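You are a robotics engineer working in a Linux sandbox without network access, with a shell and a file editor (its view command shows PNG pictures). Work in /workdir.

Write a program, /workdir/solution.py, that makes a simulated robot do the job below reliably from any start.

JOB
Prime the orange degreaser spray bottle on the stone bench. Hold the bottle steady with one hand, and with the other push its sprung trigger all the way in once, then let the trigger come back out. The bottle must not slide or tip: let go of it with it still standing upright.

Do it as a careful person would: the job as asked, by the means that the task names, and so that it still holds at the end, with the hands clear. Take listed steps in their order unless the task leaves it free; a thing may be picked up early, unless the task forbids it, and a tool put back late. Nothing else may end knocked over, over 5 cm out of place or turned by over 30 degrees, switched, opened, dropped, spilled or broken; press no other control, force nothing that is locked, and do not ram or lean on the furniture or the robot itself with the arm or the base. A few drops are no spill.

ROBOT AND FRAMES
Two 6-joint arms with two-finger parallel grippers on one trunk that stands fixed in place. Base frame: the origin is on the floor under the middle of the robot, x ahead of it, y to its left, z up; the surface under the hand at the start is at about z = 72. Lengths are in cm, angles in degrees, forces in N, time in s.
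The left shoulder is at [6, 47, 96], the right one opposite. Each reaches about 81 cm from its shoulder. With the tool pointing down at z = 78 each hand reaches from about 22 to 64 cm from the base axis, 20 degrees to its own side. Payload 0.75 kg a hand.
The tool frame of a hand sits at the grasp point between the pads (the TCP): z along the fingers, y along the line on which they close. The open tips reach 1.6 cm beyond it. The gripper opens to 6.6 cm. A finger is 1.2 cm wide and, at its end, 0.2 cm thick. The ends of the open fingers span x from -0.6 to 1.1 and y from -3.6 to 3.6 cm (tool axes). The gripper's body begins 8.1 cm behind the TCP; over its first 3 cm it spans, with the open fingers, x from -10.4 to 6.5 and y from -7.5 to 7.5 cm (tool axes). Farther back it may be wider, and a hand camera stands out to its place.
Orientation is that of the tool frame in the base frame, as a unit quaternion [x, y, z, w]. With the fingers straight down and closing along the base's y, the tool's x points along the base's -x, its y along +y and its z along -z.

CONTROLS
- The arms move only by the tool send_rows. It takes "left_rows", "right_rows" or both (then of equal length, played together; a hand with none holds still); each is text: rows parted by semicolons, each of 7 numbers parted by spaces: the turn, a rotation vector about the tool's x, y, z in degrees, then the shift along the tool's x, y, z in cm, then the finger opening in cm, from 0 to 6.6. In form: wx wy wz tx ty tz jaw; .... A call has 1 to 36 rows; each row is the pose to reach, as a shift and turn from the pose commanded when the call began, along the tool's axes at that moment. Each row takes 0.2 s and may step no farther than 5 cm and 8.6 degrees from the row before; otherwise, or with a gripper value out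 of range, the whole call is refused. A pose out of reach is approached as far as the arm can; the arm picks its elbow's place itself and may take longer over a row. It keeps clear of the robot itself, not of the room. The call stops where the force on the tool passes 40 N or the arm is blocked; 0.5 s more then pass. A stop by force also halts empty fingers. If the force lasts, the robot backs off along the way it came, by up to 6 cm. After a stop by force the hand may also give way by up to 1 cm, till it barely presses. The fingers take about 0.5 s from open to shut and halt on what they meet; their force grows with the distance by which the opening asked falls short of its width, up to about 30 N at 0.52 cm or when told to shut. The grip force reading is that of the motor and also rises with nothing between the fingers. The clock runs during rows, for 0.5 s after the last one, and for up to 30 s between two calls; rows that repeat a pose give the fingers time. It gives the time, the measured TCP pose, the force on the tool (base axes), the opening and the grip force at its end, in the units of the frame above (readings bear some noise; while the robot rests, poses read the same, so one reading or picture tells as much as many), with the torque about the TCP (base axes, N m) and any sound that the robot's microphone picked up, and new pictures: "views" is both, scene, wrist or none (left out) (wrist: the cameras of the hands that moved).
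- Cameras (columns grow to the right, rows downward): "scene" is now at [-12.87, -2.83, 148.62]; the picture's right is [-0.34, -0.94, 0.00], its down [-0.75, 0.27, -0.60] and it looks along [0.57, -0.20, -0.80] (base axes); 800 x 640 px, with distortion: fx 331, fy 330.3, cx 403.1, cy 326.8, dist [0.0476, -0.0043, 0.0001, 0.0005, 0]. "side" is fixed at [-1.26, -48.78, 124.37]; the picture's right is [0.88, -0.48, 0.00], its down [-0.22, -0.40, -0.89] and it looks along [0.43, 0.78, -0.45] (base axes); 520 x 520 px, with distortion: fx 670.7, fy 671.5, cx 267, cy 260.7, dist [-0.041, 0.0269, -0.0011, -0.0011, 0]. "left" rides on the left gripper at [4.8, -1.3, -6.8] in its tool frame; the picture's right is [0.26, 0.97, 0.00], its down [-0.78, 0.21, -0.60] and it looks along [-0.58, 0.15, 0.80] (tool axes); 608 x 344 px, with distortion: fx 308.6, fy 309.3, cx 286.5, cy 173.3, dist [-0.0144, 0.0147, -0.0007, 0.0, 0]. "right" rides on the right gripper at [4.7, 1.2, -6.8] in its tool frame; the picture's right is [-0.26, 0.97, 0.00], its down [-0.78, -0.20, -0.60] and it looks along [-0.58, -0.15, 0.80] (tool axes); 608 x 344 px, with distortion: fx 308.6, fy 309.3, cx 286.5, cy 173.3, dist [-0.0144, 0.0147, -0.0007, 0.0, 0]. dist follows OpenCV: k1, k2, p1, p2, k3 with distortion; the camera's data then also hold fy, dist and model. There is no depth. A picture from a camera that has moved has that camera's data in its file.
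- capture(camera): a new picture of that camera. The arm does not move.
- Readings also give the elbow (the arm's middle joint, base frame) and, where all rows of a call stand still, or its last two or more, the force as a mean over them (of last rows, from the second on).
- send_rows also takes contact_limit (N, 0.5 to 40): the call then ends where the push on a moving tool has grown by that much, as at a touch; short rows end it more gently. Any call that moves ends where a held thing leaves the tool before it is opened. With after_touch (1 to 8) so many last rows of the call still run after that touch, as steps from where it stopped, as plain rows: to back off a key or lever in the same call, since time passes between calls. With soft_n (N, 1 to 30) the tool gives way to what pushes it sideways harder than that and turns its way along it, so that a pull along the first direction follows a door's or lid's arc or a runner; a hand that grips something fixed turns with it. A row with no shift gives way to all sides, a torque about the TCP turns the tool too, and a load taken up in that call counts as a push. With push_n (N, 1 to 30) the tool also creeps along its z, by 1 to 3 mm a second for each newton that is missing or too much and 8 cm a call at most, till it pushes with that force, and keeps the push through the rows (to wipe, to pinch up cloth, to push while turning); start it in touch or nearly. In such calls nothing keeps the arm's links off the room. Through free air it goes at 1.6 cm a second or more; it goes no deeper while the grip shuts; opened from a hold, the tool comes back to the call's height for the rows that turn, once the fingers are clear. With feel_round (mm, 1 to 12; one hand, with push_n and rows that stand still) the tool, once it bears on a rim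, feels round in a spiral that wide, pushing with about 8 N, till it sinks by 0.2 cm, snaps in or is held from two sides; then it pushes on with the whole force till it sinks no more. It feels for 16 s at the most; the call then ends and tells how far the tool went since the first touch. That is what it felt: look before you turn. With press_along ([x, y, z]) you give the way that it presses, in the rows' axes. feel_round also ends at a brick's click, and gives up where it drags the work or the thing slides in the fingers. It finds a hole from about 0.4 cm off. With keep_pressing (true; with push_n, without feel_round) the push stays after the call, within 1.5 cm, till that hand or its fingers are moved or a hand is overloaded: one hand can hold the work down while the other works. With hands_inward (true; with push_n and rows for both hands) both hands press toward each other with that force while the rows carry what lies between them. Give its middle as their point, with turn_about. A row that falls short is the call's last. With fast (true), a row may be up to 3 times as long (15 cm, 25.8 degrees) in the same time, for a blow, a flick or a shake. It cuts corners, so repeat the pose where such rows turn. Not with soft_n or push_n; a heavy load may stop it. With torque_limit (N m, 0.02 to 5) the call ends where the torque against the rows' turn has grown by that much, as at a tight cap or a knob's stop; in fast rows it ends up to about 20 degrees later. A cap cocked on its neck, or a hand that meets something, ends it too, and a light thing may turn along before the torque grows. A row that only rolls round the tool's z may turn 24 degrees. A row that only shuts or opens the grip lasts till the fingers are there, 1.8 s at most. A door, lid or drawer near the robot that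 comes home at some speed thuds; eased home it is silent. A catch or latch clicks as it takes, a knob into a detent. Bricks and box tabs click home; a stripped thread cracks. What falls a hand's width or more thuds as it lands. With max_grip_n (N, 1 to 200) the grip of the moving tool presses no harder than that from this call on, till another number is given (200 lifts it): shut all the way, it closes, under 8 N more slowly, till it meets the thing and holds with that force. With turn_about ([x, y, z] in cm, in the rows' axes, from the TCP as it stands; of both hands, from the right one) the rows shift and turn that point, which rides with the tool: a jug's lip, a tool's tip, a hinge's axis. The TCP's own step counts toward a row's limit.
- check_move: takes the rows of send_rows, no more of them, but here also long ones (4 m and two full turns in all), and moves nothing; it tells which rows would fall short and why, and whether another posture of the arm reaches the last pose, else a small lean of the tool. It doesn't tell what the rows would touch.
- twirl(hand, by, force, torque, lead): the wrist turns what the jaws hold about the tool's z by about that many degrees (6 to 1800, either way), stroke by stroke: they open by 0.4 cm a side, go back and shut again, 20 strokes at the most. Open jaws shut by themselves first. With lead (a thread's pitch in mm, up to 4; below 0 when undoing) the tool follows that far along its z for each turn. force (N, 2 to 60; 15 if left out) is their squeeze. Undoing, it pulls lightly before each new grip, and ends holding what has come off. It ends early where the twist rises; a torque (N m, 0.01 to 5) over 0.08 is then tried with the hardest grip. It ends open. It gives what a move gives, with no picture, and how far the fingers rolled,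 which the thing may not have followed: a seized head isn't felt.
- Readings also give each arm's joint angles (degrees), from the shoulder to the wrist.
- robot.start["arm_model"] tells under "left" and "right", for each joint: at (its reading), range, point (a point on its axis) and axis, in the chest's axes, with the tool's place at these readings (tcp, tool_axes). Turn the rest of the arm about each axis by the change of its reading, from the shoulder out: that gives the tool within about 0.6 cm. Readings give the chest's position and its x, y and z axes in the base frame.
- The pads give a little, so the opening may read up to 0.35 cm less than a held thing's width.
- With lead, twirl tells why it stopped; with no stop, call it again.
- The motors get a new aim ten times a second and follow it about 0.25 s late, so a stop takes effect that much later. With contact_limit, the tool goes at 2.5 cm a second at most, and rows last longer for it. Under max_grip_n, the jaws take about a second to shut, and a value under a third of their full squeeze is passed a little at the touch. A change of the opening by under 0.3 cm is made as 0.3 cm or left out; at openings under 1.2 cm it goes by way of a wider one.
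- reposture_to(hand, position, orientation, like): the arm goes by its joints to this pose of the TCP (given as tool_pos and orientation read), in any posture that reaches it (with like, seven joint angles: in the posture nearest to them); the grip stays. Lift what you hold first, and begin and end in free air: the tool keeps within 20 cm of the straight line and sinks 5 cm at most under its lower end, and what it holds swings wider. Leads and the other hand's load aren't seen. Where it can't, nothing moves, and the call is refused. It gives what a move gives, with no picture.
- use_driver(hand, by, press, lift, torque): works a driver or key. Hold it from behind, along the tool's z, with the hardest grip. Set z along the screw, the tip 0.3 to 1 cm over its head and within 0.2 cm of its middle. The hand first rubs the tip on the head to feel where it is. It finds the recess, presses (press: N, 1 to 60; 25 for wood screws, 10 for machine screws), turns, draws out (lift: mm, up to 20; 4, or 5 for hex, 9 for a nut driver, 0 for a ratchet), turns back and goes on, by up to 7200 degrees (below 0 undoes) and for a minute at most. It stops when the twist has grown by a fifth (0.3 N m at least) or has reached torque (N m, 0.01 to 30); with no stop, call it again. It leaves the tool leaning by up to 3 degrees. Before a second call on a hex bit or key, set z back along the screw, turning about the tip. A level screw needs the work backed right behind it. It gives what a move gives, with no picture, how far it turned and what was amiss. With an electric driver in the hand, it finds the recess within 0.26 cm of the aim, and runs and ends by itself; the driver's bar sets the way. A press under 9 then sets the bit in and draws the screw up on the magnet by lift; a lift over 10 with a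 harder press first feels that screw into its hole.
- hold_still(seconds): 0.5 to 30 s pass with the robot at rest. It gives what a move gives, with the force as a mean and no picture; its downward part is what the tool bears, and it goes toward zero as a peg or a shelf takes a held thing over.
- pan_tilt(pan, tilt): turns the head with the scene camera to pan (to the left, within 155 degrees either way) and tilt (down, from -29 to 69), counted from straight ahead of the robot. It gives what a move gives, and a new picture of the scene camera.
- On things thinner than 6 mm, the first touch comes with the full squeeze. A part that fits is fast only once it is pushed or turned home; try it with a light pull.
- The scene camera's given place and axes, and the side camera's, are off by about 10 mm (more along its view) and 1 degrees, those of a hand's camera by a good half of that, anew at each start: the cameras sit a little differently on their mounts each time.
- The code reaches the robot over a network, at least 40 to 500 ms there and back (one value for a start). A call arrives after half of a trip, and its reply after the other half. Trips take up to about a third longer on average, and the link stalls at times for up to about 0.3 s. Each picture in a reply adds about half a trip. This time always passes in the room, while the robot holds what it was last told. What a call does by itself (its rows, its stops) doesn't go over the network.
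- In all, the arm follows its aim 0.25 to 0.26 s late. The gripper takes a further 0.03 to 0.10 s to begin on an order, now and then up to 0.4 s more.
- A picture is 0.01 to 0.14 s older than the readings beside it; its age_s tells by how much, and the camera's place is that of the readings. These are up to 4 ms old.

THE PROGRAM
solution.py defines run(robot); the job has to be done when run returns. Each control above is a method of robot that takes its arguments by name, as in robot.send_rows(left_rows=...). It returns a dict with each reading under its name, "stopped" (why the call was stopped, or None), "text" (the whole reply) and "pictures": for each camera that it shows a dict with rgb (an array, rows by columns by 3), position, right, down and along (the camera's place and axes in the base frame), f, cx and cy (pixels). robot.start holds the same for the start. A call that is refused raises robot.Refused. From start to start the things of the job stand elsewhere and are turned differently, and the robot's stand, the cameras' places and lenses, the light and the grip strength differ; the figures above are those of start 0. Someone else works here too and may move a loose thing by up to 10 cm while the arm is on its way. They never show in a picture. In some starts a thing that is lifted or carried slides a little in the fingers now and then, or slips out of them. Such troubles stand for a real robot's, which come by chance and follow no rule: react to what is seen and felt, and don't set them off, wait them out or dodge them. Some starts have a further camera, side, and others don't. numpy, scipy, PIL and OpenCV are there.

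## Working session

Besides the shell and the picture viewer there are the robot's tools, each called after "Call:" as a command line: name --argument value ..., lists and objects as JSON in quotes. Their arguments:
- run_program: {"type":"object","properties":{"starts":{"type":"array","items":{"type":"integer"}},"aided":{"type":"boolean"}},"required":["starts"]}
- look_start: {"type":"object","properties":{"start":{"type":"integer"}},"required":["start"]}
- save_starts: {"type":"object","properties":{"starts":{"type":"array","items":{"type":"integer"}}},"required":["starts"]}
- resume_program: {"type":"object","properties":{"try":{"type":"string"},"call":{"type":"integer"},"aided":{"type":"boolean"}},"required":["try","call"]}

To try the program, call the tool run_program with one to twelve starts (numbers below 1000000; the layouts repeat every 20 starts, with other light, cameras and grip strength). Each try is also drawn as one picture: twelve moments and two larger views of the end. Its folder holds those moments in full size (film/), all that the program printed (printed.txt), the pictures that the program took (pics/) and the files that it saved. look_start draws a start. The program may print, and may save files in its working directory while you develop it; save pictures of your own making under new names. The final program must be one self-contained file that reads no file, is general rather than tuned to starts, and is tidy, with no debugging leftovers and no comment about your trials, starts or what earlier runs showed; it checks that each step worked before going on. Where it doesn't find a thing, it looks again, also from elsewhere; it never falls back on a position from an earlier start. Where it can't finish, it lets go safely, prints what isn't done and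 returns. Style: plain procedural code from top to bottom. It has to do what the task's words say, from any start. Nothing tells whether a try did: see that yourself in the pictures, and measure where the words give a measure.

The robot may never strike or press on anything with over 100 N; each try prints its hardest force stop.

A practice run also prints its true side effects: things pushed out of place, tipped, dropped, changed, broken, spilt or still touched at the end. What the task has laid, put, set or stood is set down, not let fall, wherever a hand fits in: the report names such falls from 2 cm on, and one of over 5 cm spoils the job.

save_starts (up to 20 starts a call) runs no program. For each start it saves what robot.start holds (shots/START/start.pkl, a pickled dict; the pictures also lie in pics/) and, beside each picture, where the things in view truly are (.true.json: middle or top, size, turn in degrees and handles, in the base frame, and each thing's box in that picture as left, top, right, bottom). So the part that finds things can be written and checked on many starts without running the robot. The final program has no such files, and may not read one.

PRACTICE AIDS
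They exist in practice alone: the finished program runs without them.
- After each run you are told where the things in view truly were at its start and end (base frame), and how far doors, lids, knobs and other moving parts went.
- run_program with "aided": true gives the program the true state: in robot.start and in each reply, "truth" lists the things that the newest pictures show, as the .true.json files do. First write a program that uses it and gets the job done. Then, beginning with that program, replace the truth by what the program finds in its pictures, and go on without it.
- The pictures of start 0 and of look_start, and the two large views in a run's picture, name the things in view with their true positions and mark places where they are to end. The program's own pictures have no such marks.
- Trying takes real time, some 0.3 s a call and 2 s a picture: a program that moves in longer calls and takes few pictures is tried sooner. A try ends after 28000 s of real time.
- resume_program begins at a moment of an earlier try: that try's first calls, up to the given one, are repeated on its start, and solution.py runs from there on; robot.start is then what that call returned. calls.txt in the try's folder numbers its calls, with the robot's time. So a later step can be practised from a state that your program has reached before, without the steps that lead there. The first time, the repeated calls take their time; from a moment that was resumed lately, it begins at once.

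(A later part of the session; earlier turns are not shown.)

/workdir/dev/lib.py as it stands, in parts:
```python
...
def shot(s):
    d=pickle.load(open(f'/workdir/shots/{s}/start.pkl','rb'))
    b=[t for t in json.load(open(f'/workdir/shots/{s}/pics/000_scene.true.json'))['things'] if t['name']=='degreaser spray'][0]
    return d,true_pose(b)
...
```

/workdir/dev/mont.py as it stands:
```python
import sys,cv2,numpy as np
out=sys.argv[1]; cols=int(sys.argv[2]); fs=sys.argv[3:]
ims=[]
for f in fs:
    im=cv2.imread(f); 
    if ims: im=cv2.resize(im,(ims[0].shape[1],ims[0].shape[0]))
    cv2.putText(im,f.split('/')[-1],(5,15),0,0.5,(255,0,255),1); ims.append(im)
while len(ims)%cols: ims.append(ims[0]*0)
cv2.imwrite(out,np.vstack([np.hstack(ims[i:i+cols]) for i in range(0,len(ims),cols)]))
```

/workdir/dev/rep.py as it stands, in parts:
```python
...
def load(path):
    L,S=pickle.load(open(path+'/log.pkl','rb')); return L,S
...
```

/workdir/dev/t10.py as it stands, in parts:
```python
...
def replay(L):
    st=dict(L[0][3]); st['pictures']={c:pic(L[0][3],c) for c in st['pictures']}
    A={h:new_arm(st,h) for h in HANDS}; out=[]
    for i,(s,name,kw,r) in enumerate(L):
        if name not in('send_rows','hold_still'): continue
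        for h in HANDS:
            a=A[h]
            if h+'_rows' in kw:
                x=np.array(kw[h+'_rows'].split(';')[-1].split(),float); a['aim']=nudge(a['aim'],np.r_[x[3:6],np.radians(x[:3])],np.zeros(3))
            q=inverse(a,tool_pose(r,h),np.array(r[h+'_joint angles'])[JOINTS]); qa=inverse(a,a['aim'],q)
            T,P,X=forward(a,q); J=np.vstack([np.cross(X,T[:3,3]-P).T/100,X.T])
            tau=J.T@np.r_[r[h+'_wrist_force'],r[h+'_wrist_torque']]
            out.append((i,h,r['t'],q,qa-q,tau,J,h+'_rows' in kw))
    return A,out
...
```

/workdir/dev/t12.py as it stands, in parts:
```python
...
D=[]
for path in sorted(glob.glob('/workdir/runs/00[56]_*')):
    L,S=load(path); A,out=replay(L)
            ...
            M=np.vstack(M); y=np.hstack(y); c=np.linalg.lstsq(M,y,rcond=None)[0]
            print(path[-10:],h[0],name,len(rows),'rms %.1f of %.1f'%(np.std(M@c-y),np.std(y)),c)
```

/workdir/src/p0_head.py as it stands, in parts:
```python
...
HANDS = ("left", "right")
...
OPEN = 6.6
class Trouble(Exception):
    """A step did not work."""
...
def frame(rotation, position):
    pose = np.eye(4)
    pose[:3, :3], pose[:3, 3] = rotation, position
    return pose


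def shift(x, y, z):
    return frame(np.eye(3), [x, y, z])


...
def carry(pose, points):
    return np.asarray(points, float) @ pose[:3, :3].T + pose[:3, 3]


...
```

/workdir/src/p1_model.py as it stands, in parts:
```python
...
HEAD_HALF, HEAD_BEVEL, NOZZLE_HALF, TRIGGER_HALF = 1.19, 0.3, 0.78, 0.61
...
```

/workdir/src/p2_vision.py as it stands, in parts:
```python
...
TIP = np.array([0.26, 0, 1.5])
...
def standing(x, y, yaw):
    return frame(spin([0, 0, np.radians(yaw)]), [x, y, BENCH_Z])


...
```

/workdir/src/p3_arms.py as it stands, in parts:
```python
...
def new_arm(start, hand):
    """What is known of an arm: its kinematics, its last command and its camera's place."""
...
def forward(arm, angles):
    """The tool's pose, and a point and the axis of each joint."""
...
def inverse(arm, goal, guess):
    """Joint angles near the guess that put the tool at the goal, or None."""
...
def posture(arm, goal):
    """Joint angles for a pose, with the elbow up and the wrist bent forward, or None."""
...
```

```bash
cd /workdir/dev; cat > t13.py <<'E'
from t10 import *
for path in sorted(glob.glob('/workdir/runs/00[56]_*')):
    L,S=load(path); A,out=replay(L)
    for h in HANDS:
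        o=[x for x in out if x[1]==h and not L[x[0]][3]['stopped']]
        M=np.vstack([-inv(x[6].T)[:3]*x[4] for x in o]); y=np.hstack([L[x[0]][3][h+'_wrist_force'] for x in o])
        w=np.ones(len(y))
        for _ in range(8):
            c=np.linalg.lstsq(M*w[:,None],y*w,rcond=None)[0]; w=1/np.sqrt(1+((M@c-y)/2)**2)
        print(path[-10:],h[0],len(o),'rms %.1f of %.1f'%(np.std(M@c-y),np.std(y)),c)
        if path.endswith('006_start3') and h=='right' or path.endswith('005_start0') and h=='left':
            P=(M@c).reshape(-1,3)
            for x,p in zip(o,P):
                if x[7] and x[0]>10 and x[0]<68: print('   ',x[0],x[4],p.round(),np.round(L[x[0]][3][h+'_wrist_force']),L[x[0]][3][h+'_wrist_torque'])
E
python t13.py
```

```text
005_start0 l 100 rms 3.3 of 5.2 [ 9.11  2.66  1.97  0.33 -4.83 -4.29]
    11 [-0.2   0.87 -0.15  0.5  -0.1  -0.42] [-2.  8.  2.] [-1.  1.  5.] [0.35, -0.09, 0.19]
    12 [-0.28  0.76 -0.47  0.48 -0.51 -0.45] [-4. 14. -4.] [-5. 16. -1.] [0.36, -0.03, 0.2]
    13 [-0.29 -0.92  0.08  0.4  -0.7  -0.48] [ 3. -5. -7.] [-2.  6. -5.] [0.01, 0.12, 0.01]
    14 [-0.22 -1.03  0.36  0.37 -0.29 -0.4 ] [  4. -12.  -1.] [  3. -15.   2.] [0.35, 0.16, 0.21]
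    15 [-0.26 -1.14  0.47  0.45 -0.55 -0.52] [  6. -12.  -4.] [  3. -14.   2.] [0.29, 0.19, 0.21]
    16 [-0.23  0.8  -0.77  0.52  0.07 -0.51] [-5. 12.  3.] [-7. 15. -1.] [0.35, -0.02, 0.17]
    17 [-0.22  0.72 -0.67  0.51  0.05 -0.49] [-4. 11.  3.] [-6. 15. -1.] [0.35, 0.01, 0.14]
    18 [-0.33  0.41  0.1   0.49 -0.8  -0.39] [-3.  9. -6.] [-7. 15. -1.] [0.35, 0.03, 0.17]
    19 [-0.19 -0.99  0.94  0.14 -0.68 -0.3 ] [  7. -13.  -6.] [ 2. -7.  2.] [0.38, 0.0, 0.16]
    20 [ 0.1  -1.34  0.81  0.03 -0.52 -0.24] [ 12. -14.  -5.] [  6. -15.   1.] [0.3, 0.21, 0.24]
    21 [ 0.04 -1.3   0.58  0.14 -0.48 -0.39] [ 12. -13.  -5.] [  6. -15.   1.] [0.28, 0.19, 0.23]
    22 [-0.26 -1.36 -0.72  0.64  0.19 -0.25] [-1. -8. -2.] [-2.  1. -7.] [-0.24, -0.13, -0.15]
    23 [-0.28 -1.41 -0.53  0.47 -0.12 -0.25] [ 0. -7. -6.] [-1.  1. -8.] [-0.34, -0.17, -0.21]
    24 [-0.27 -1.34 -0.49  0.52 -0.08 -0.25] [ 0. -8. -5.] [-0.  1. -7.] [-0.28, -0.18, -0.23]
    25 [-0.07 -1.21 -0.33  0.04 -0.07 -0.06] [ 2. -7. -5.] [ 2. -7.  0.] [-0.07, -0.14, -0.06]
    26 [-0.1  -1.15 -0.47  0.21  0.   -0.3 ] [ 3. -6. -3.] [  5. -14.   1.] [0.3, 0.24, 0.14]
    27 [-0.08 -1.08 -0.59  0.18  0.17 -0.31] [ 3. -6. -1.] [  5. -14.  -0.] [0.27, 0.23, 0.19]
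    63 [-0.12 -0.84 -0.93  0.21  0.23 -0.39] [ 1. -1. -0.] [ 1. -1.  0.] [0.07, 0.03, -0.02]
    66 [-0.17 -0.81 -0.92  0.21  0.18 -0.42] [ 0. -1. -1.] [-1. -2. -0.] [-0.02, 0.01, -0.08]
005_start0 r 100 rms 2.5 of 7.0 [ 1.58  2.26  2.42 -0.11  0.41 -0.46]
006_start0 l 73 rms 4.2 of 7.8 [ 3.08  2.26  3.28 -9.51 -1.68 -0.29]
006_start0 r 73 rms 2.6 of 9.1 [ 0.73  2.58  2.91  1.7  -3.6  -0.35]
06_start18 l 73 rms 9.3 of 11.9 [-0.77  2.46 -0.35 21.09  8.61 -1.06]
06_start18 r 73 rms 2.8 of 7.4 [ 0.57  2.67  3.69  0.43  1.11 -0.06]
006_start3 l 75 rms 2.2 of 7.2 [ 1.81  2.95  3.3  -0.31  0.84  0.21]
006_start3 r 75 rms 4.5 of 9.1 [ 0.8   3.91  1.22 -0.15 -2.62  0.12]
    11 [ 0.08  0.68 -0.56  0.89  0.23 -0.74] [ -7. -10.   3.] [-12. -16.  -1.] [0.25, -0.16, -0.01]
    12 [ 0.11  0.96 -1.15  0.1   0.46 -0.03] [-14. -19.   4.] [-15. -20.  -2.] [0.2, -0.26, -0.04]
    13 [ 0.1   0.83 -0.95  0.13  0.39 -0.06] [-12. -16.   3.] [-14. -19.  -3.] [0.23, -0.27, 0.01]
    14 [ 0.16  0.52 -0.42 -0.25 -0.06  0.04] [-11. -15.  -0.] [-17. -23.  -1.] [0.18, -0.25, 0.0]
    15 [ 0.15  0.47 -0.32 -0.2   0.03  0.06] [ -9. -12.   1.] [-17. -22.  -1.] [0.21, -0.22, -0.02]
    16 [-0.02  0.    0.26 -0.12 -0.52  0.07] [-2. -3. -3.] [-10. -10.  -1.] [0.16, -0.24, -0.02]
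    17 [-0.06 -0.12  0.81  0.14 -0.81 -0.25] [ 1.  2. -4.] [-10. -13.  -0.] [0.24, -0.27, -0.05]
    18 [-0.06 -0.12  0.81  0.14 -0.81 -0.25] [ 1.  2. -4.] [-4. -5.  3.] [-0.32, 0.39, -0.02]
    19 [-0.06 -0.16  0.85  0.15 -0.82 -0.26] [ 2.  3. -4.] [-4. -5.  3.] [-0.34, 0.4, 0.02]
    20 [-0.01  0.22  0.48  0.11 -0.56 -0.05] [-4. -5. -2.] [-2. -3.  6.] [-0.52, 0.56, 0.02]
    21 [-0.01  0.19  0.54  0.12 -0.59 -0.07] [-3. -4. -2.] [-1. -3.  5.] [-0.53, 0.59, 0.04]
    38 [ 0.05  0.13  0.63 -0.31 -0.54  0.25] [-1. -1. -2.] [-1. -1.  4.] [-0.2, 0.11, 0.01]
    40 [ 0.03  0.14  0.61 -0.28 -0.53  0.21] [-1. -2. -2.] [-1. -2.  4.] [-0.24, 0.09, -0.04]
    42 [ 0.01  0.18  0.51 -0.32 -0.43  0.28] [-2. -2. -1.] [-1. -0.  4.] [-0.2, 0.11, 0.1]
    44 [-0.02  0.18  0.5  -0.27 -0.42  0.22] [-2. -2. -1.] [-1. -0.  4.] [-0.46, 0.07, -0.13]
    46 [-0.11  0.18  0.46 -0.15 -0.31  0.18] [-2. -2. -1.] [-7. -8.  1.] [-0.17, -0.1, -0.05]
    48 [-0.17  0.16  0.46 -0.29 -0.19  0.27] [-0.  0.  0.] [-5. -5.  1.] [-0.08, -0.08, 0.02]
    50 [-0.2  -0.01  0.77 -0.31 -0.06  0.31] [6. 8. 2.] [ 7. 12.  3.] [-0.06, -0.06, 0.03]
    52 [-0.25 -0.39  1.38 -0.15  0.11  0.12] [18. 24.  3.] [19. 27.  7.] [-0.24, 0.14, 0.07]
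    54 [-0.17 -0.57  1.54 -0.21  0.22 -0.32] [22. 30.  4.] [21. 28.  6.] [0.12, 0.11, 0.14]
    56 [-0.05 -0.51  1.39 -0.46  0.35  0.02] [21. 28.  5.] [22. 29.  5.] [0.06, 0.05, -0.03]
    58 [-0.08 -0.42  1.27 -0.53  0.3   0.42] [18. 24.  4.] [10. 15.  2.] [0.37, -0.25, 0.0]
    60 [-0.08  0.29  0.27 -0.71 -0.12  0.16] [-3. -3.  1.] [-6. -7.  0.] [0.59, -0.18, -0.02]
006_start6 l 64 rms 5.4 of 8.8 [  0.75   2.16   0.44 -18.05   4.05   0.42]
006_start6 r 64 rms 3.2 of 9.8 [ 0.06  3.29  4.81 -0.11  1.52 -0.44]
```

```bash
cd /workdir/dev; python rep.py 006_start3 5 | cut -c1-170 | grep -v "SEE.*\] \[.*\] \[.*\] \["; ls ../runs/006_start3/film; python mont.py ../tmp/m.png 2 ../runs/006_start3/film/0[68]*.png
```

```text
5 pan_tilt  | [49.2, 10.9, 83.2] y57 t0 g-0.0
6 13 swing>send r [42.65, -0.73, 99.49] F [ -9 -12   0] 6.59 
7    SEE r q 0.91 tip [13.    1.55 25.5 ] jump [ 1.38 -1.16  1.2 ] [-0.3  1.7 -1.6]   | [49.2, 10.9, 83.2] y57 t0 g-0.0
8 16 settle>send r [43.66, 3.26, 98.07] F [ -8 -14   1] 6.59 
9    SEE r q 0.93 tip [ 9.11  0.4  24.01] jump [ 0.14 -0.36 -0.02] [-0.1 -0.1  0.4]   | [49.2, 10.9, 83.2] y57 t0 g-0.0
10 19 settle>send r [45.62, 6.78, 97.07] F [-11 -18  -1] 6.59 
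11    SEE r q 0.92 tip [ 5.2   0.11 23.08] jump [-0.08 -0.11 -0.2 ] [0.  0.  0.3]   | [49.2, 10.9, 83.2] y57 t0 g-0.0
12 21 settle>send r [47.26, 9.46, 95.94] F [-15 -20  -2] 6.59 
13    SEE r q 0.87 tip [ 2.07 -0.01 21.97] jump [-0.01 -0.03 -0.13] [0.1 0.2 0.3]   | [49.2, 10.9, 83.2] y57 t0 g-0.0
14 24 settle>send r [48.81, 11.68, 94.13] F [-17 -23  -1] 6.59 
15    SEE r q 0.84 tip [-0.62  0.11 20.25] jump [ 0.04 -0.06 -0.12] [0.2 0.2 0.3]   | [49.2, 10.9, 83.2] y57 t0 g-0.0
16 26 relax>send r [48.76, 11.72, 94.24] F [-10 -10  -1] 6.59 
17 31 set_jaw>send r [48.8, 11.79, 94.43] F [-10 -13   0] 2.4 
18 33 set_jaw>send r [48.8, 11.79, 94.43] F [-4 -5  3] 2.37 
19    SEE r q 0.84 tip [-0.6   0.01 20.51] jump [-0.07  0.   -0.01] [-0.4 -0.1 -0.4]   | [49.2, 10.9, 83.2] y57 t0 g-0.0
20 35 send r [48.81, 11.81, 94.43] F [-2 -3  6] 2.37 
21    SEE r q 0.86 tip [-0.61  0.   20.51] jump [-0.02 -0.    0.01] [-0.2  0.  -0.1]   | [49.3, 10.9, 83.2] y57 t0 g-0.0
22 43 swing>send l [35.78, 14.79, 98.27] F [0 1 4] 6.59 
23    SEE l q 0.81 tip [  2.84 -12.02  25.33] jump [ 4.11 -0.47  1.07] [ 2.6 -4.4 -1.9]   | [49.3, 10.9, 83.2] y57 t0 g-0.0
24 45 settle>send l [33.15, 12.64, 98.27] F [-2 12  1] 6.59 
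25    SEE l q 0.81 tip [  6.  -12.8  25.4] jump [ 0.11 -0.07 -0.17] [ 0.  -0.1  0.1]   | [49.3, 10.9, 83.2] y57 t0 g-0.0
26 48 settle>send l [38.53, 10.54, 94.03] F [-7 10  5] 6.59 
27    SEE l q 0.81 tip [ 4.58 -7.04 21.32] jump [-0.32 -0.32 -0.39] [-0.4  0.1  0.1]   | [49.3, 10.9, 83.2] y57 t0 g-0.0
28 51 settle>send l [41.47, 9.61, 90.8] F [-8  9  5] 6.59 
29    SEE l q 0.82 tip [ 3.69 -4.07 18.2 ] jump [-0.27 -0.08 -0.21] [-0.3 -0.1 -0.6]   | [49.3, 10.9, 83.2] y57 t0 g-0.0
30 54 settle>send l [43.54, 9.24, 89.62] F [-5  7  5] 6.59 
31    SEE l q 0.82 tip [ 2.83 -2.28 17.1 ] jump [-0.16 -0.03 -0.07] [-0.4 -0.1 -0.2]   | [49.3, 10.9, 83.2] y57 t0 g-0.0
32 56 settle>send l [43.62, 9.55, 89.4] F [ 5 -8 -6] 6.59 
33    SEE l q 0.83 tip [ 2.49 -2.51 16.78] jump [-0.03 -0.03  0.03] [ 0.1  0.  -0.2]   | [49.3, 10.9, 83.2] y57 t0 g-0.0
34 58 settle>send l [45.19, 9.16, 88.8] F [-10  11   5] 6.59 
35    SEE l q 0.76 tip [ 2.05 -0.85 16.35] jump [-0.09  0.01 -0.05] [-0.3  0.2  0.3]   | [49.3, 10.9, 83.2] y57 t0 g-0.0
36 60 relax>send l [45.24, 9.12, 88.81] F [1 0 0] 6.59 
37    SEE l q 0.77 tip [ 2.03 -0.84 16.35] jump [ 0.    0.02 -0.02] [-0.   0.   0.2] [0.5  0.63]  | [49.3, 10.9, 83.2] y57 t0 g-0.0
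38 62 push_trigger l [45.49, 9.48, 88.76] F [ 5 -9 -3] 6.59 
39    SEE l q 0.78 tip [ 1.57 -0.88 16.31] jump [-0.01 -0.01  0.04] [ 0.  -0.1 -0.1] [0.5  0.71]  | [49.3, 10.9, 83.2] y57 t0 g-0.0
40 65 push_trigger l [45.47, 9.59, 88.68] F [  4 -11  -5] 6.59 
41    SEE l q 0.76 tip [ 1.51 -0.94 16.24] jump [-0.   -0.02 -0.  ] [-0.   0.1 -0.1] [0.25 0.71]  | [49.3, 10.9, 83.2] y57 t0 g-0.0
42 67 push_trigger l [45.49, 9.61, 88.64] F [  2 -10  -6] 6.59 
43    SEE l q 0.79 tip [ 1.49 -0.91 16.22] jump [-0.   -0.01 -0.02] [-0.1 -0.1  0.1] [0.25 0.78]  | [49.3, 10.9, 83.2] y57 t0 g-0.0
44 69 push_trigger l [45.51, 9.64, 88.58] F [  4 -11  -6] 6.59 
45    SEE l q 0.78 tip [ 1.45 -0.9  16.16] jump [-0.   -0.02  0.  ] [-0.  -0.1 -0.1] [0.75 0.76]  | [49.3, 11.0, 83.2] y57 t0 g0.3
46 72 push_trigger l [45.62, 9.85, 88.56] F [  2 -16  -8] 6.59 
47    SEE l q 0.78 tip [ 1.29 -0.88 16.14] jump [-0.06 -0.05  0.01] [-0.1  0.   0.2] [3.   0.77]  | [49.3, 11.0, 83.2] y57 t0 g2.5
48 74 push_trigger l [45.74, 10.13, 88.48] F [  1 -14  -7] 6.59 
49    SEE l q 0.81 tip [ 0.97 -0.9  16.05] jump [-0.01 -0.05  0.03] [0.1 0.2 0.1] [8.   0.92]  | [49.3, 11.0, 83.2] y57 t0 g7.6
50 76 push_trigger l [46.0, 10.48, 88.47] F [ -1 -16  -9] 6.59 
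51    SEE l q 0.81 tip [ 0.63 -0.92 15.99] jump [-0.08  0.03  0.08] [-0.   0.3 -0. ] [13.75  0.94]  | [49.4, 11.1, 83.3] y57 t0 g13.1
52 78 push_trigger l [46.1, 10.5, 88.5] F [ -4 -13  -9] 6.59 
53    SEE l q 0.81 tip [ 0.67 -0.9  16.02] jump [-0.07  0.05 -0.01] [-0.   0.4 -0. ] [12.75  0.93]  | [49.5, 11.2, 83.3] y57 t1 g12.2
54 81 push_trigger l [46.25, 10.66, 88.33] F [ -7 -12 -11] 6.59 
55    SEE l q 0.81 tip [ 0.38 -0.93 15.91] jump [ 0.06  0.08 -0.03] [-0.2  0.1 -0. ] [17.75  0.95]  | [49.5, 11.1, 83.3] y57 t1 g17.1
56 83 push_trigger l [46.37, 10.77, 88.43] F [  3 -22 -11] 6.59 
57    SEE l q 0.77 tip [ 0.17 -0.91 16.01] jump [0.09 0.   0.03] [0.  0.4 0.7] [20.25  0.96]  | [49.4, 11.1, 83.3] y57 t1 g20.0
58 85 push_trigger l [46.3, 10.84, 88.41] F [  2 -25 -15] 6.62 
59    SEE l q 0.77 tip [ 0.16 -0.91 16.  ] jump [-0.01 -0.09 -0.03] [0.2 0.1 0.3] [20.25  0.95]  | [49.4, 11.1, 83.3] y57 t1 g20.0
60 90 push_trigger l [45.32, 9.39, 89.14] F [-5 12  6] 6.59 
61 90 settle>send l [45.25, 9.31, 88.72] F [-6 11  7] 6.59 
62    SEE l q 0.75 tip [ 2.04 -0.65 16.28] jump [ 0.02 -0.19 -0.03] [-0.3 -0.9 -1. ] [0.25 0.64]  | [49.1, 11.2, 83.3] y57 t1 g-0.0
63 93 settle>send l [43.41, 10.01, 88.67] F [  9 -11  -9] 6.59 
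64 94 settle>send l [41.57, 10.41, 90.75] F [  8 -12  -9] 6.59 
65 96 settle>send l [38.62, 11.73, 93.74] F [  8 -12  -8] 6.59 
66 99 settle>send l [32.99, 13.52, 97.94] F [  6 -12  -5] 6.59 
67 105 swing>send l [29.99, 32.0, 104.42] F [ 1 -2 -8] 6.59 
68 106 relax>send r [48.6, 11.91, 94.44] F [-14 -18  -1] 2.37 
69    SEE r q 0.85 tip [-0.62  0.01 20.5 ] jump [ 0.07 -0.23  0.01] [-0.1 -0.2  0.2]   | [49.0, 11.0, 83.2] y57 t0 g-0.0
70 110 set_jaw>send r [48.62, 11.95, 94.44] F [2 2 3] 6.59 
71    SEE r q 0.86 tip [-0.69  0.05 20.5 ] jump [ 0.02 -0.05 -0.01] [0.2 0.2 0.1]   | [49.0, 11.0, 83.2] y57 t0 g-0.0
72 112 settle>send r [47.01, 9.83, 94.13] F [16 24 -2] 6.59 
73 114 settle>send r [45.32, 7.04, 96.76] F [15 19 -1] 6.59 
74 116 settle>send r [42.87, 3.53, 97.74] F [12 18 -2] 6.59 
75 118 settle>send r [40.17, -0.64, 99.58] F [11 15  0] 6.59 
76 121 swing>send r [30.17, -31.65, 104.83] F [9 9 3] 6.59 
77 pan_tilt  | [49.0, 11.0, 83.2] y57 t0 g-0.0
00_0s.png
01_9s.png
02_20s.png
03_31s.png
04_43s.png
05_54s.png
06_65s.png
07_76s.png
08_90s.png
09_105s.png
10_121s.png
11_122s.png
```

View /workdir/tmp/m.png

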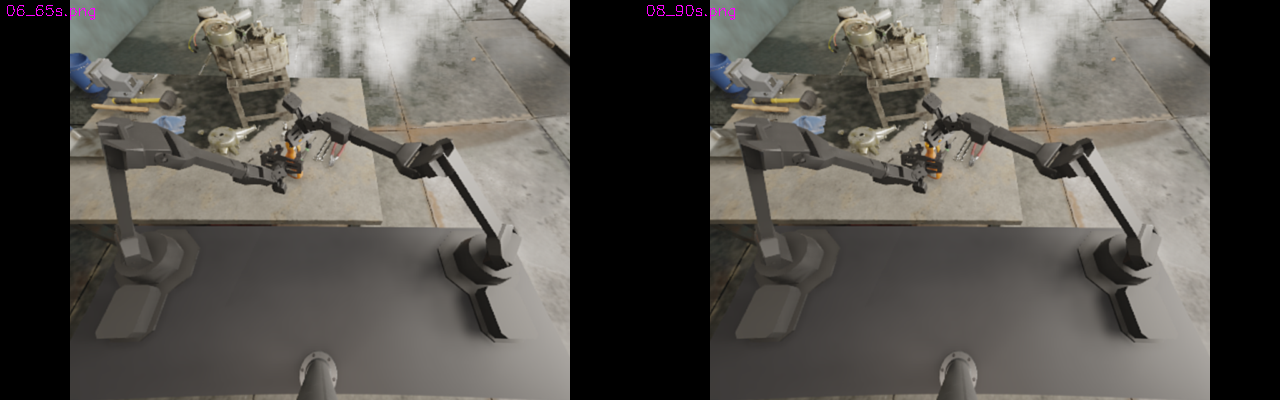

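View /workdir/tmp/z0.png

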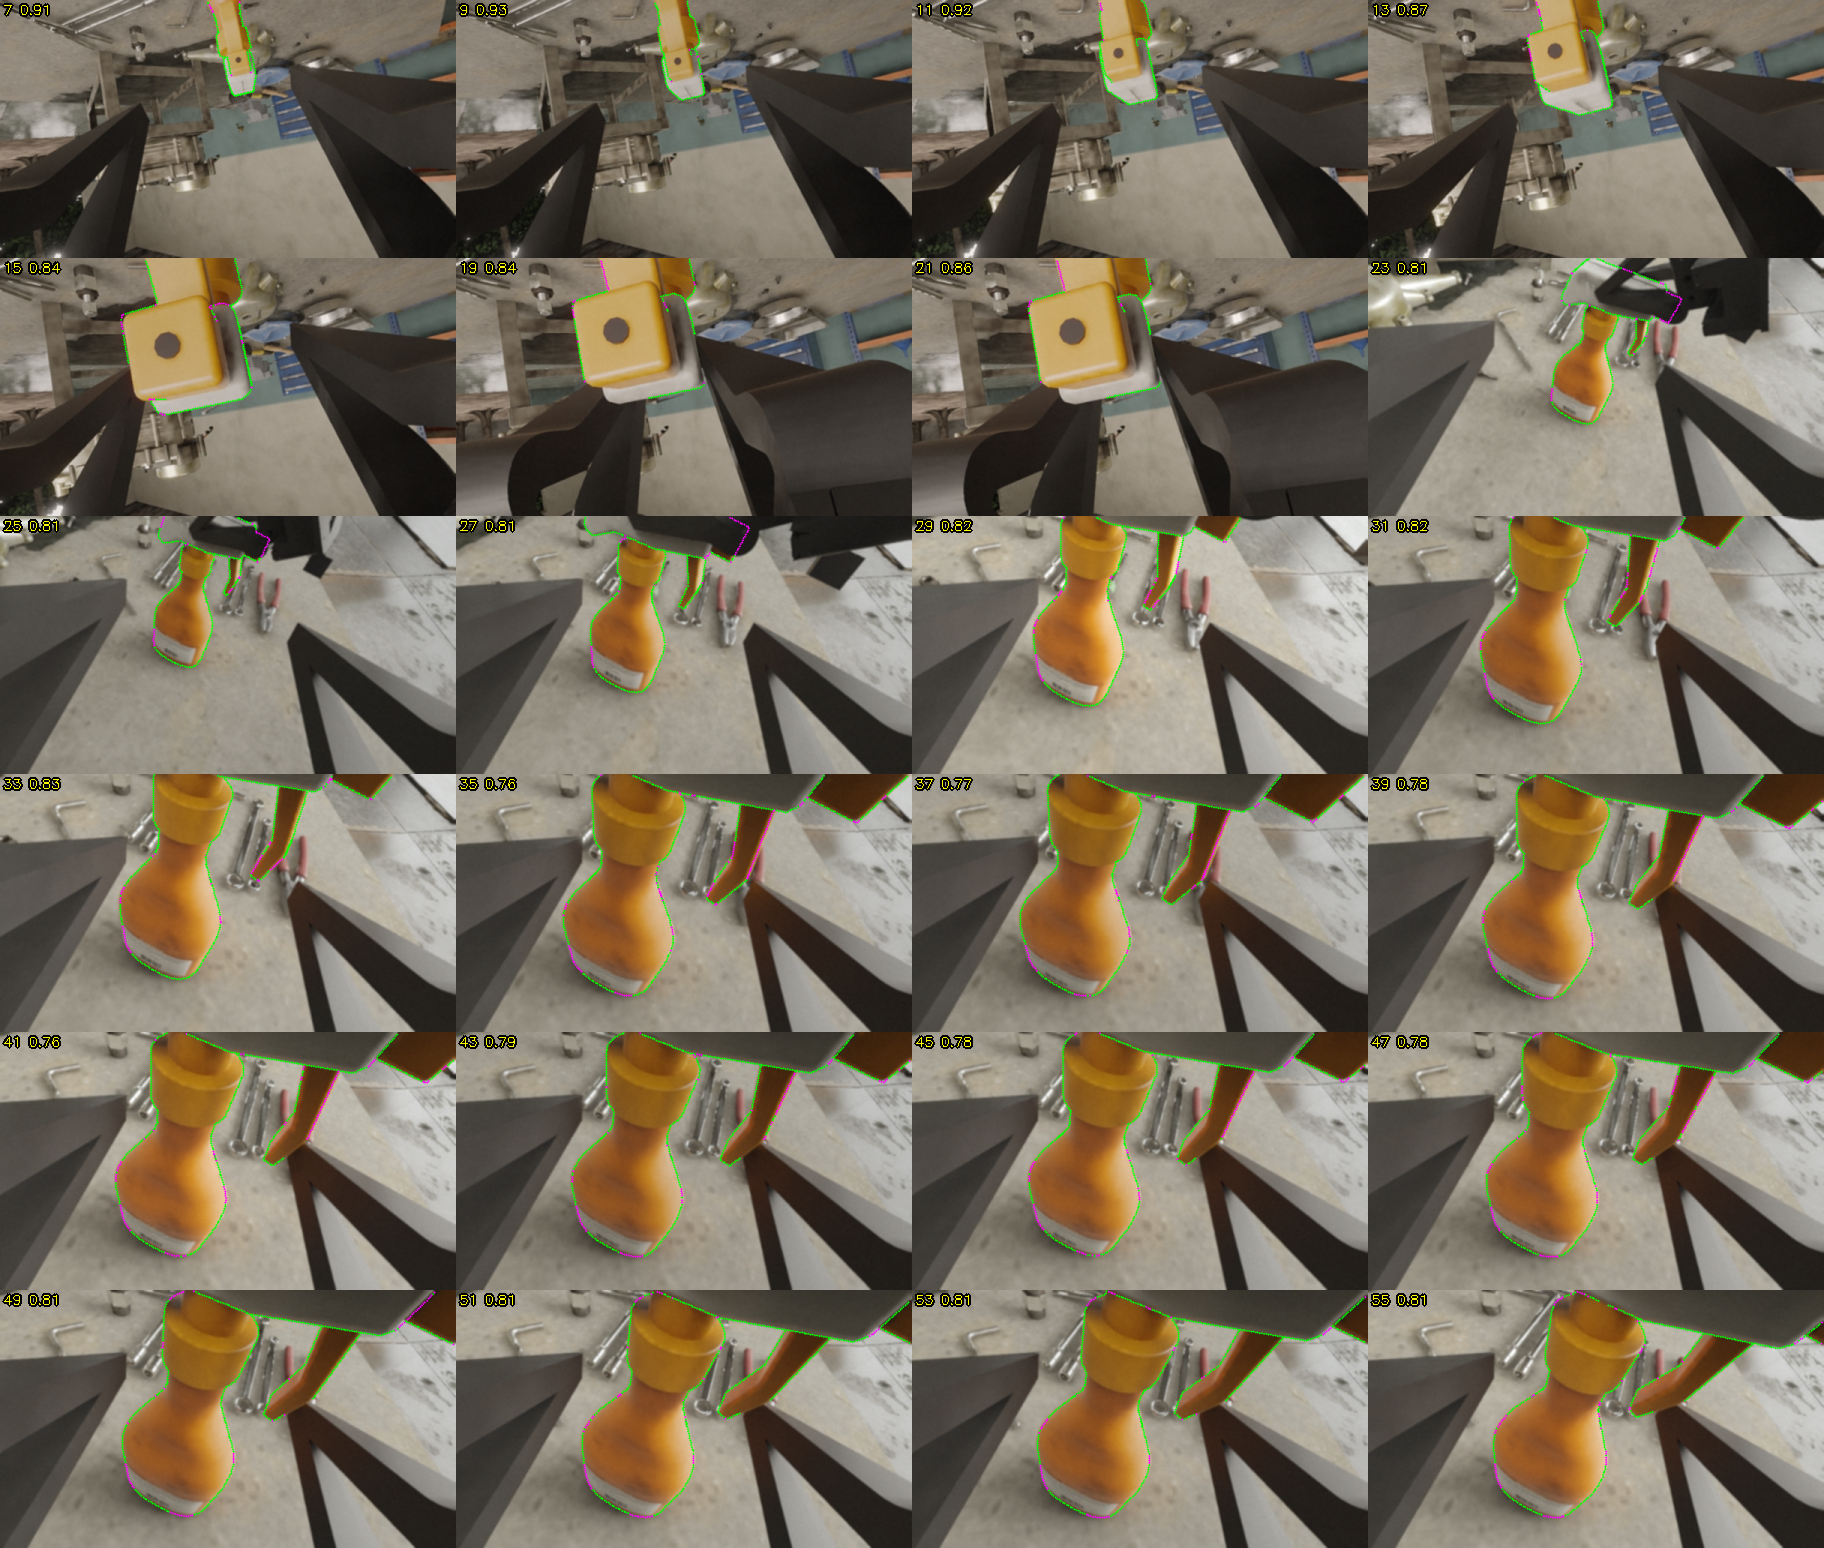

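```bash
cd /workdir/src; cat > p4_plan.py <<'E'
# ---------------------------------------------------------------- where the hands go

# Balls (x, y, z, radius) that wrap a gripper's body in its tool frame, and a finger whose pad is at y = 0.
BODY_BALLS = np.array([(0, 5, -9.5, 2.8), (0, -5, -9.5, 2.8), (0, 0, -10, 3.5), (0, 0, -14, 3.5),
                       (5, 0, -8.5, 2.8), (-7.5, 0, -9.5, 3.3)])
FINGER_BALLS = np.array([(0.2, 0.2, 0.9, 0.6), (0.1, 0.6, -1.2, 1.3), (0, 1, -4.5, 2)])
# Boxes (lowest and highest corner) to keep off: the robot's table, the bench with its tools, the engine behind it.
ROOM = np.array([[(-50, -80, 0), (17.5, 80, 83.5)], [(0, -100, 0), (100, 100, 75)], [(70, -100, 0), (130, 100, 108)]])
FRICTION = np.array([40, 270, 150, 30, 45, 10])  # N cm in each joint


def hand_axes(heading, pitch, camera_up):
    """Tool axes for fingers that point along a heading and down by a pitch, with level jaws."""
    heading, pitch = np.radians([heading, pitch])
    z = np.array([np.cos(heading) * np.cos(pitch), np.sin(heading) * np.cos(pitch), -np.sin(pitch)])
    y = np.array([np.sin(heading), -np.cos(heading), 0]) * (1 if camera_up else -1)
    return np.column_stack([np.cross(y, z), y, z])


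def head_grip(heading, pitch, along):
    """A way to grip the flat sides of the head, from behind or from the front: the hand's poses in the
    bottle's frame from its first look on, the width that it will hold, and a cost."""
    poses = [frame(hand_axes(heading, pitch + steeper, False), [along, 0, 20.3]) @ shift(*[x, 0, -z] - TIP)
             for steeper, x, z in ((8, 8, 14), (2, 4, 9.5), (0, 1.5, 6), (0, 0.3, 3), (0, 0, 0))]
    return dict(poses=poses, width=2 * HEAD_HALF, cost=0.3 * lack(pitch, 60, 40) + 0.1 * abs(along))


def neck_grip(heading):
    """A way to grip the round neck from behind and aside, under the head's tail."""
    poses = [frame(hand_axes(heading, 12, True), [0, 0, 15]) @ shift(*[x, 0, 0.9 - z] - TIP)
             for x, z in ((8, 16), (3.5, 10), (0.5, 6.5), (0, 3), (0, 0))]
    return dict(poses=poses, width=2.6, cost=NECK_COST)


NECK_COST = 0.5


def trigger_push(side, slant, pitch):
    """A way to bring the tip of an open hand's front finger before the trigger. The hand comes from one
    side, turned toward the front by the slant, so that its other finger clears the neck."""
    axes = hand_axes(-side * (90 + slant), pitch, True)
    finger = TIP + [0, np.sign(axes[0, 1]) * OPEN / 2, 0]
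    ready = frame(axes, [5.05, -0.2 * side, 16.4]) @ shift(*-finger)
    poses = [shift(ahead, 0, 0) @ ready @ shift(x, 0, -z)
             for ahead, x, z in ((0, 5, 15), (0, 2, 8), (0.2, 0.5, 4), (0.1, 0, 1.8), (0, 0, 0))]
    return dict(poses=poses, width=OPEN, cost=lack(slant, 30, 12) + 0.4 * lack(-slant, -35, -60) + 0.3 * lack(-pitch, -15, -30))


def arm_balls(arm, angles, jaw):
    pose, points, _ = forward(arm, angles)
    balls = np.vstack([BODY_BALLS] + [(FINGER_BALLS + [0, jaw / 2, 0, 0]) * [1, side, 1, 1] for side in (1, -1)])
    forearm = np.insert(np.linspace(points[2], points[4], 7), 3, 3.5, axis=1)
    return np.vstack([np.column_stack([carry(pose, balls[:, :3]), balls[:, 3]]), forearm])


def apart(a, b):
    return (norm(a[:, None, :3] - b[:, :3], axis=2) - a[:, None, 3] - b[:, 3]).min()


def off_room(balls):
    outside = np.maximum(ROOM[:, 0] - balls[:, None, :3], balls[:, None, :3] - ROOM[:, 1]).clip(0)
    return (norm(outside, axis=2) - balls[:, None, 3]).min()


def false_force(arm, angles):
    """The most that joint friction adds to the force reading in a posture; it grows as the arm stretches."""
    pose, points, axes = forward(arm, angles)
    share = inv(np.hstack([np.cross(axes, pose[:3, 3] - points), axes]))[:3] * FRICTION
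    return norm(np.array(list(itertools.product((1, -1), repeat=6))) @ share.T, axis=1).max()


def lack(value, wanted, least):
    """A cost that is 0 from the wanted value up and 1 at the least one that will do."""
    return (max(wanted - value, 0) / (wanted - least)) ** 2


def rate(arm, bottle, way):
    """The way as this arm would take it, with its postures and their cost, or None if it is out of reach."""
    postures = [posture(arm, bottle @ way["poses"][0])]
    for pose in way["poses"][1:]:
        postures.append(None if postures[-1] is None else inverse(arm, bottle @ pose, postures[-1]))
    if postures[-1] is None:
        return None
    balls = [arm_balls(arm, angles, OPEN) for angles in postures[:-1]] + [arm_balls(arm, postures[-1], way["width"])]
    strain = max(lack(np.minimum(angles - arm["limits"][:, 0], arm["limits"][:, 1] - angles).min(), 20, 7)
                 + lack(angles[4], 35, 15) + lack(-false_force(arm, angles), -18, -26) + lack(off_room(b), 4.5, 2)
                 for angles, b in zip(postures, balls))
    return dict(way, arm=arm, postures=postures, balls=balls, cost=way["cost"] + strain)


def rate_all(bot, bottle, ways):
    rated = (rate(bot[hand], bottle, way) for hand in HANDS for way in ways)
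    return [way for way in rated if way and way["cost"] < 8]


def make_plan(bot, bottle):
    """Choose which hand holds and which pushes, and from where."""
    grips = [head_grip(*way) for way in itertools.product((0, 180), (40, 50, 60, 70), (-1.5, 0, 1.5))]
    grips += [neck_grip(heading) for heading in (-50, -35, 35, 50)]
    pushes = [trigger_push(*way) for way in itertools.product((1, -1), (12, 20, 30, 40, 50, 60), (10, 20, 30))]
    best = (np.inf, None, None)
    for grip, push in itertools.product(rate_all(bot, bottle, grips), rate_all(bot, bottle, pushes)):
        if grip["arm"] is not push["arm"] and grip["cost"] + push["cost"] < best[0]:
            room = min(apart(grip["balls"][-1], balls) for balls in push["balls"])
            if room > 0.5:
                best = min(best, (grip["cost"] + push["cost"] + lack(room, 3.5, 1.5), grip, push), key=lambda plan: plan[0])
    if best[1] is None:
        raise Trouble("the two hands cannot both reach the bottle")
    return best


E
cd /workdir/dev; cat > t9.py <<'E'
from lib import *
import lib
def desc(c,g,p):
    hz=g['poses'][-1][:3,2]; pz=p['poses'][-1][:3,2]
    room=min(apart(g['balls'][-1],b) for b in p['balls'])
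    return ' '.join(map(str,['cost %.2f'%c,'| hold',g['arm']['hand'][0],'neck' if g['width']>2.5 else 'head',round(np.degrees(np.arctan2(hz[1],hz[0]))),round(np.degrees(np.arcsin(-hz[2]))),'u%.1f'%carry(g['poses'][-1],TIP)[0],'%.2f'%g['cost'],'F%.0f'%false_force(g['arm'],g['postures'][-1]),'q5 %.0f'%g['postures'][-1][4],'| push',-np.sign(pz[1]),round(np.degrees(np.arctan2(-pz[0],abs(pz[1])))),round(np.degrees(np.arcsin(-pz[2]))),'%.2f'%p['cost'],'F%.0f'%false_force(p['arm'],p['postures'][-1]),'q5 %.0f'%p['postures'][-1][4],'room %.1f'%room]))
if __name__=='__main__':
  for s in range(20):
    d,B=shot(s); bot={h:new_arm(d,h) for h in HANDS}
    for nc in (99,0.5):
        lib.NECK_COST=nc
        try: o=desc(*make_plan(bot,B))
        except Trouble: o='none'
        if nc==99 or 'neck' in o: print(s,B[:2,3].round(),'front %4.0f'%np.degrees(np.arctan2(B[1,0],B[0,0])),o)
  rng=np.random.default_rng(0); C=[]
  for k in range(120):
    d,B=shot(k%20); a=rng.uniform(0,7); r=rng.uniform(4,10); B=standing(B[0,3]+r*np.cos(a),B[1,3]+r*np.sin(a),np.degrees(np.arctan2(B[1,0],B[0,0]))+rng.uniform(-20,20)); c=[]
    for nc in (99,0.5):
        lib.NECK_COST=nc
        try: c.append(make_plan(bot,B)[0])
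        except Trouble: c.append(99)
    C.append(c)
    if c[1]>2.5: print('  ',B[:2,3].round(),'front %4.0f'%np.degrees(np.arctan2(B[1,0],B[0,0])),np.array(c))
  print(np.percentile(C,[50,75,90,95],axis=0))
E
python t9.py
```

```text
0 [34. -2.] front  -15 cost 0.08 | hold l head 0 50 u0.0 0.08 F19 q5 53 | push -1.0 30 10 0.00 F15 q5 72 room 3.7
1 [38. 12.] front  -59 cost 0.06 | hold l head 0 70 u0.0 0.00 F15 q5 48 | push -1.0 40 10 0.06 F16 q5 42 room 4.3
2 [47.  8.] front  102 none
2 [47.  8.] front  102 cost 1.40 | hold r neck -35 12 u0.7 0.78 F19 q5 34 | push -1.0 60 10 0.62 F19 q5 85 room 3.7
3 [50. 12.] front -123 cost 2.72 | hold r head 180 40 u1.5 2.13 F28 q5 29 | push -1.0 20 10 0.31 F14 q5 58 room 2.4
3 [50. 12.] front -123 cost 1.56 | hold l neck 35 12 u0.7 0.77 F16 q5 67 | push -1.0 60 10 0.56 F21 q5 44 room 2.5
4 [29. -4.] front   46 cost 0.02 | hold r head 0 60 u0.0 0.00 F15 q5 36 | push 1.0 40 10 0.02 F14 q5 58 room 4.3
5 [44.  5.] front   18 cost 0.58 | hold r head 0 40 u0.0 0.57 F22 q5 46 | push 1.0 30 10 0.00 F17 q5 75 room 3.7
6 [38.  3.] front -133 cost 3.20 | hold r head 180 60 u1.5 0.15 F18 q5 43 | push -1.0 12 20 1.85 F14 q5 45 room 1.3
6 [38.  3.] front -133 cost 0.91 | hold l neck 35 12 u0.7 0.77 F15 q5 64 | push 1.0 50 10 0.15 F15 q5 59 room 3.5
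7 [43.  1.] front  -38 cost 0.06 | hold l head 0 60 u0.0 0.06 F20 q5 46 | push -1.0 30 10 0.00 F15 q5 56 room 3.8
8 [ 40. -11.] front  129 cost 2.07 | hold r head 0 40 u1.5 2.03 F19 q5 83 | push -1.0 40 10 0.04 F19 q5 60 room 4.2
8 [ 40. -11.] front  129 cost 0.91 | hold r neck -35 12 u0.7 0.77 F14 q5 69 | push -1.0 50 10 0.15 F17 q5 53 room 3.5
9 [42. 12.] front  -58 cost 0.02 | hold l head 0 60 u0.0 0.00 F15 q5 37 | push -1.0 40 10 0.02 F17 q5 40 room 4.3
10 [37.  1.] front -142 cost 2.79 | hold r head 180 70 u0.0 0.24 F22 q5 61 | push -1.0 12 20 1.61 F14 q5 41 room 1.6
10 [37.  1.] front -142 cost 0.91 | hold l neck 35 12 u0.7 0.77 F16 q5 69 | push 1.0 50 10 0.15 F14 q5 58 room 3.5
11 [36. 16.] front  172 cost 0.81 | hold l head 180 70 u-1.5 0.15 F15 q5 53 | push 1.0 30 20 0.48 F19 q5 25 room 2.7
12 [36.  5.] front  138 cost 3.59 | hold l head 180 70 u-1.5 0.15 F18 q5 54 | push 1.0 40 30 2.48 F19 q5 62 room 1.5
12 [36.  5.] front  138 cost 0.91 | hold r neck -35 12 u0.7 0.77 F17 q5 60 | push -1.0 50 10 0.15 F14 q5 66 room 3.5
13 [39. -4.] front   13 cost 0.00 | hold r head 0 60 u0.0 0.00 F18 q5 53 | push 1.0 30 10 0.00 F18 q5 70 room 3.8
14 [36. -8.] front  158 cost 0.71 | hold r head 180 60 u0.0 0.60 F19 q5 73 | push -1.0 40 10 0.06 F15 q5 48 room 3.1
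15 [37. -9.] front  -73 cost 0.36 | hold l head 0 50 u0.0 0.18 F21 q5 35 | push -1.0 50 20 0.18 F15 q5 50 room 4.8
16 [ 33. -16.] front  102 cost 0.65 | hold r head 0 60 u0.0 0.00 F15 q5 55 | push -1.0 60 20 0.65 F22 q5 55 room 5.5
17 [42.  7.] front -165 cost 0.83 | hold l head 180 60 u0.0 0.72 F21 q5 70 | push 1.0 30 10 0.00 F15 q5 47 room 2.8
18 [35. -2.] front -137 cost 3.94 | hold r head 180 70 u-1.5 0.17 F19 q5 56 | push -1.0 40 30 2.81 F17 q5 62 room 1.5
18 [35. -2.] front -137 cost 0.91 | hold l neck 35 12 u0.7 0.77 F16 q5 62 | push 1.0 50 10 0.15 F14 q5 64 room 3.5
19 [41. 12.] front  -62 cost 0.06 | hold l head 0 60 u0.0 0.00 F15 q5 38 | push -1.0 40 10 0.06 F16 q5 40 room 4.3
   [58. 14.] front -143 [99.    6.36]
   [47. 14.] front   20 [99.    2.74]
   [49. 18.] front   97 [99 99]
   [55. 17.] front -106 [99.    4.43]
   [52.  8.] front   87 [99.    2.96]
   [46. 18.] front -121 [7.26 4.17]
   [ 45. -12.] front   -2 [99.    2.98]
   [49. 12.] front    9 [99.   3.5]
[[ 0.39  0.39]
 [ 1.17  0.91]
 [ 3.22  1.59]
 [99.    2.97]]
```

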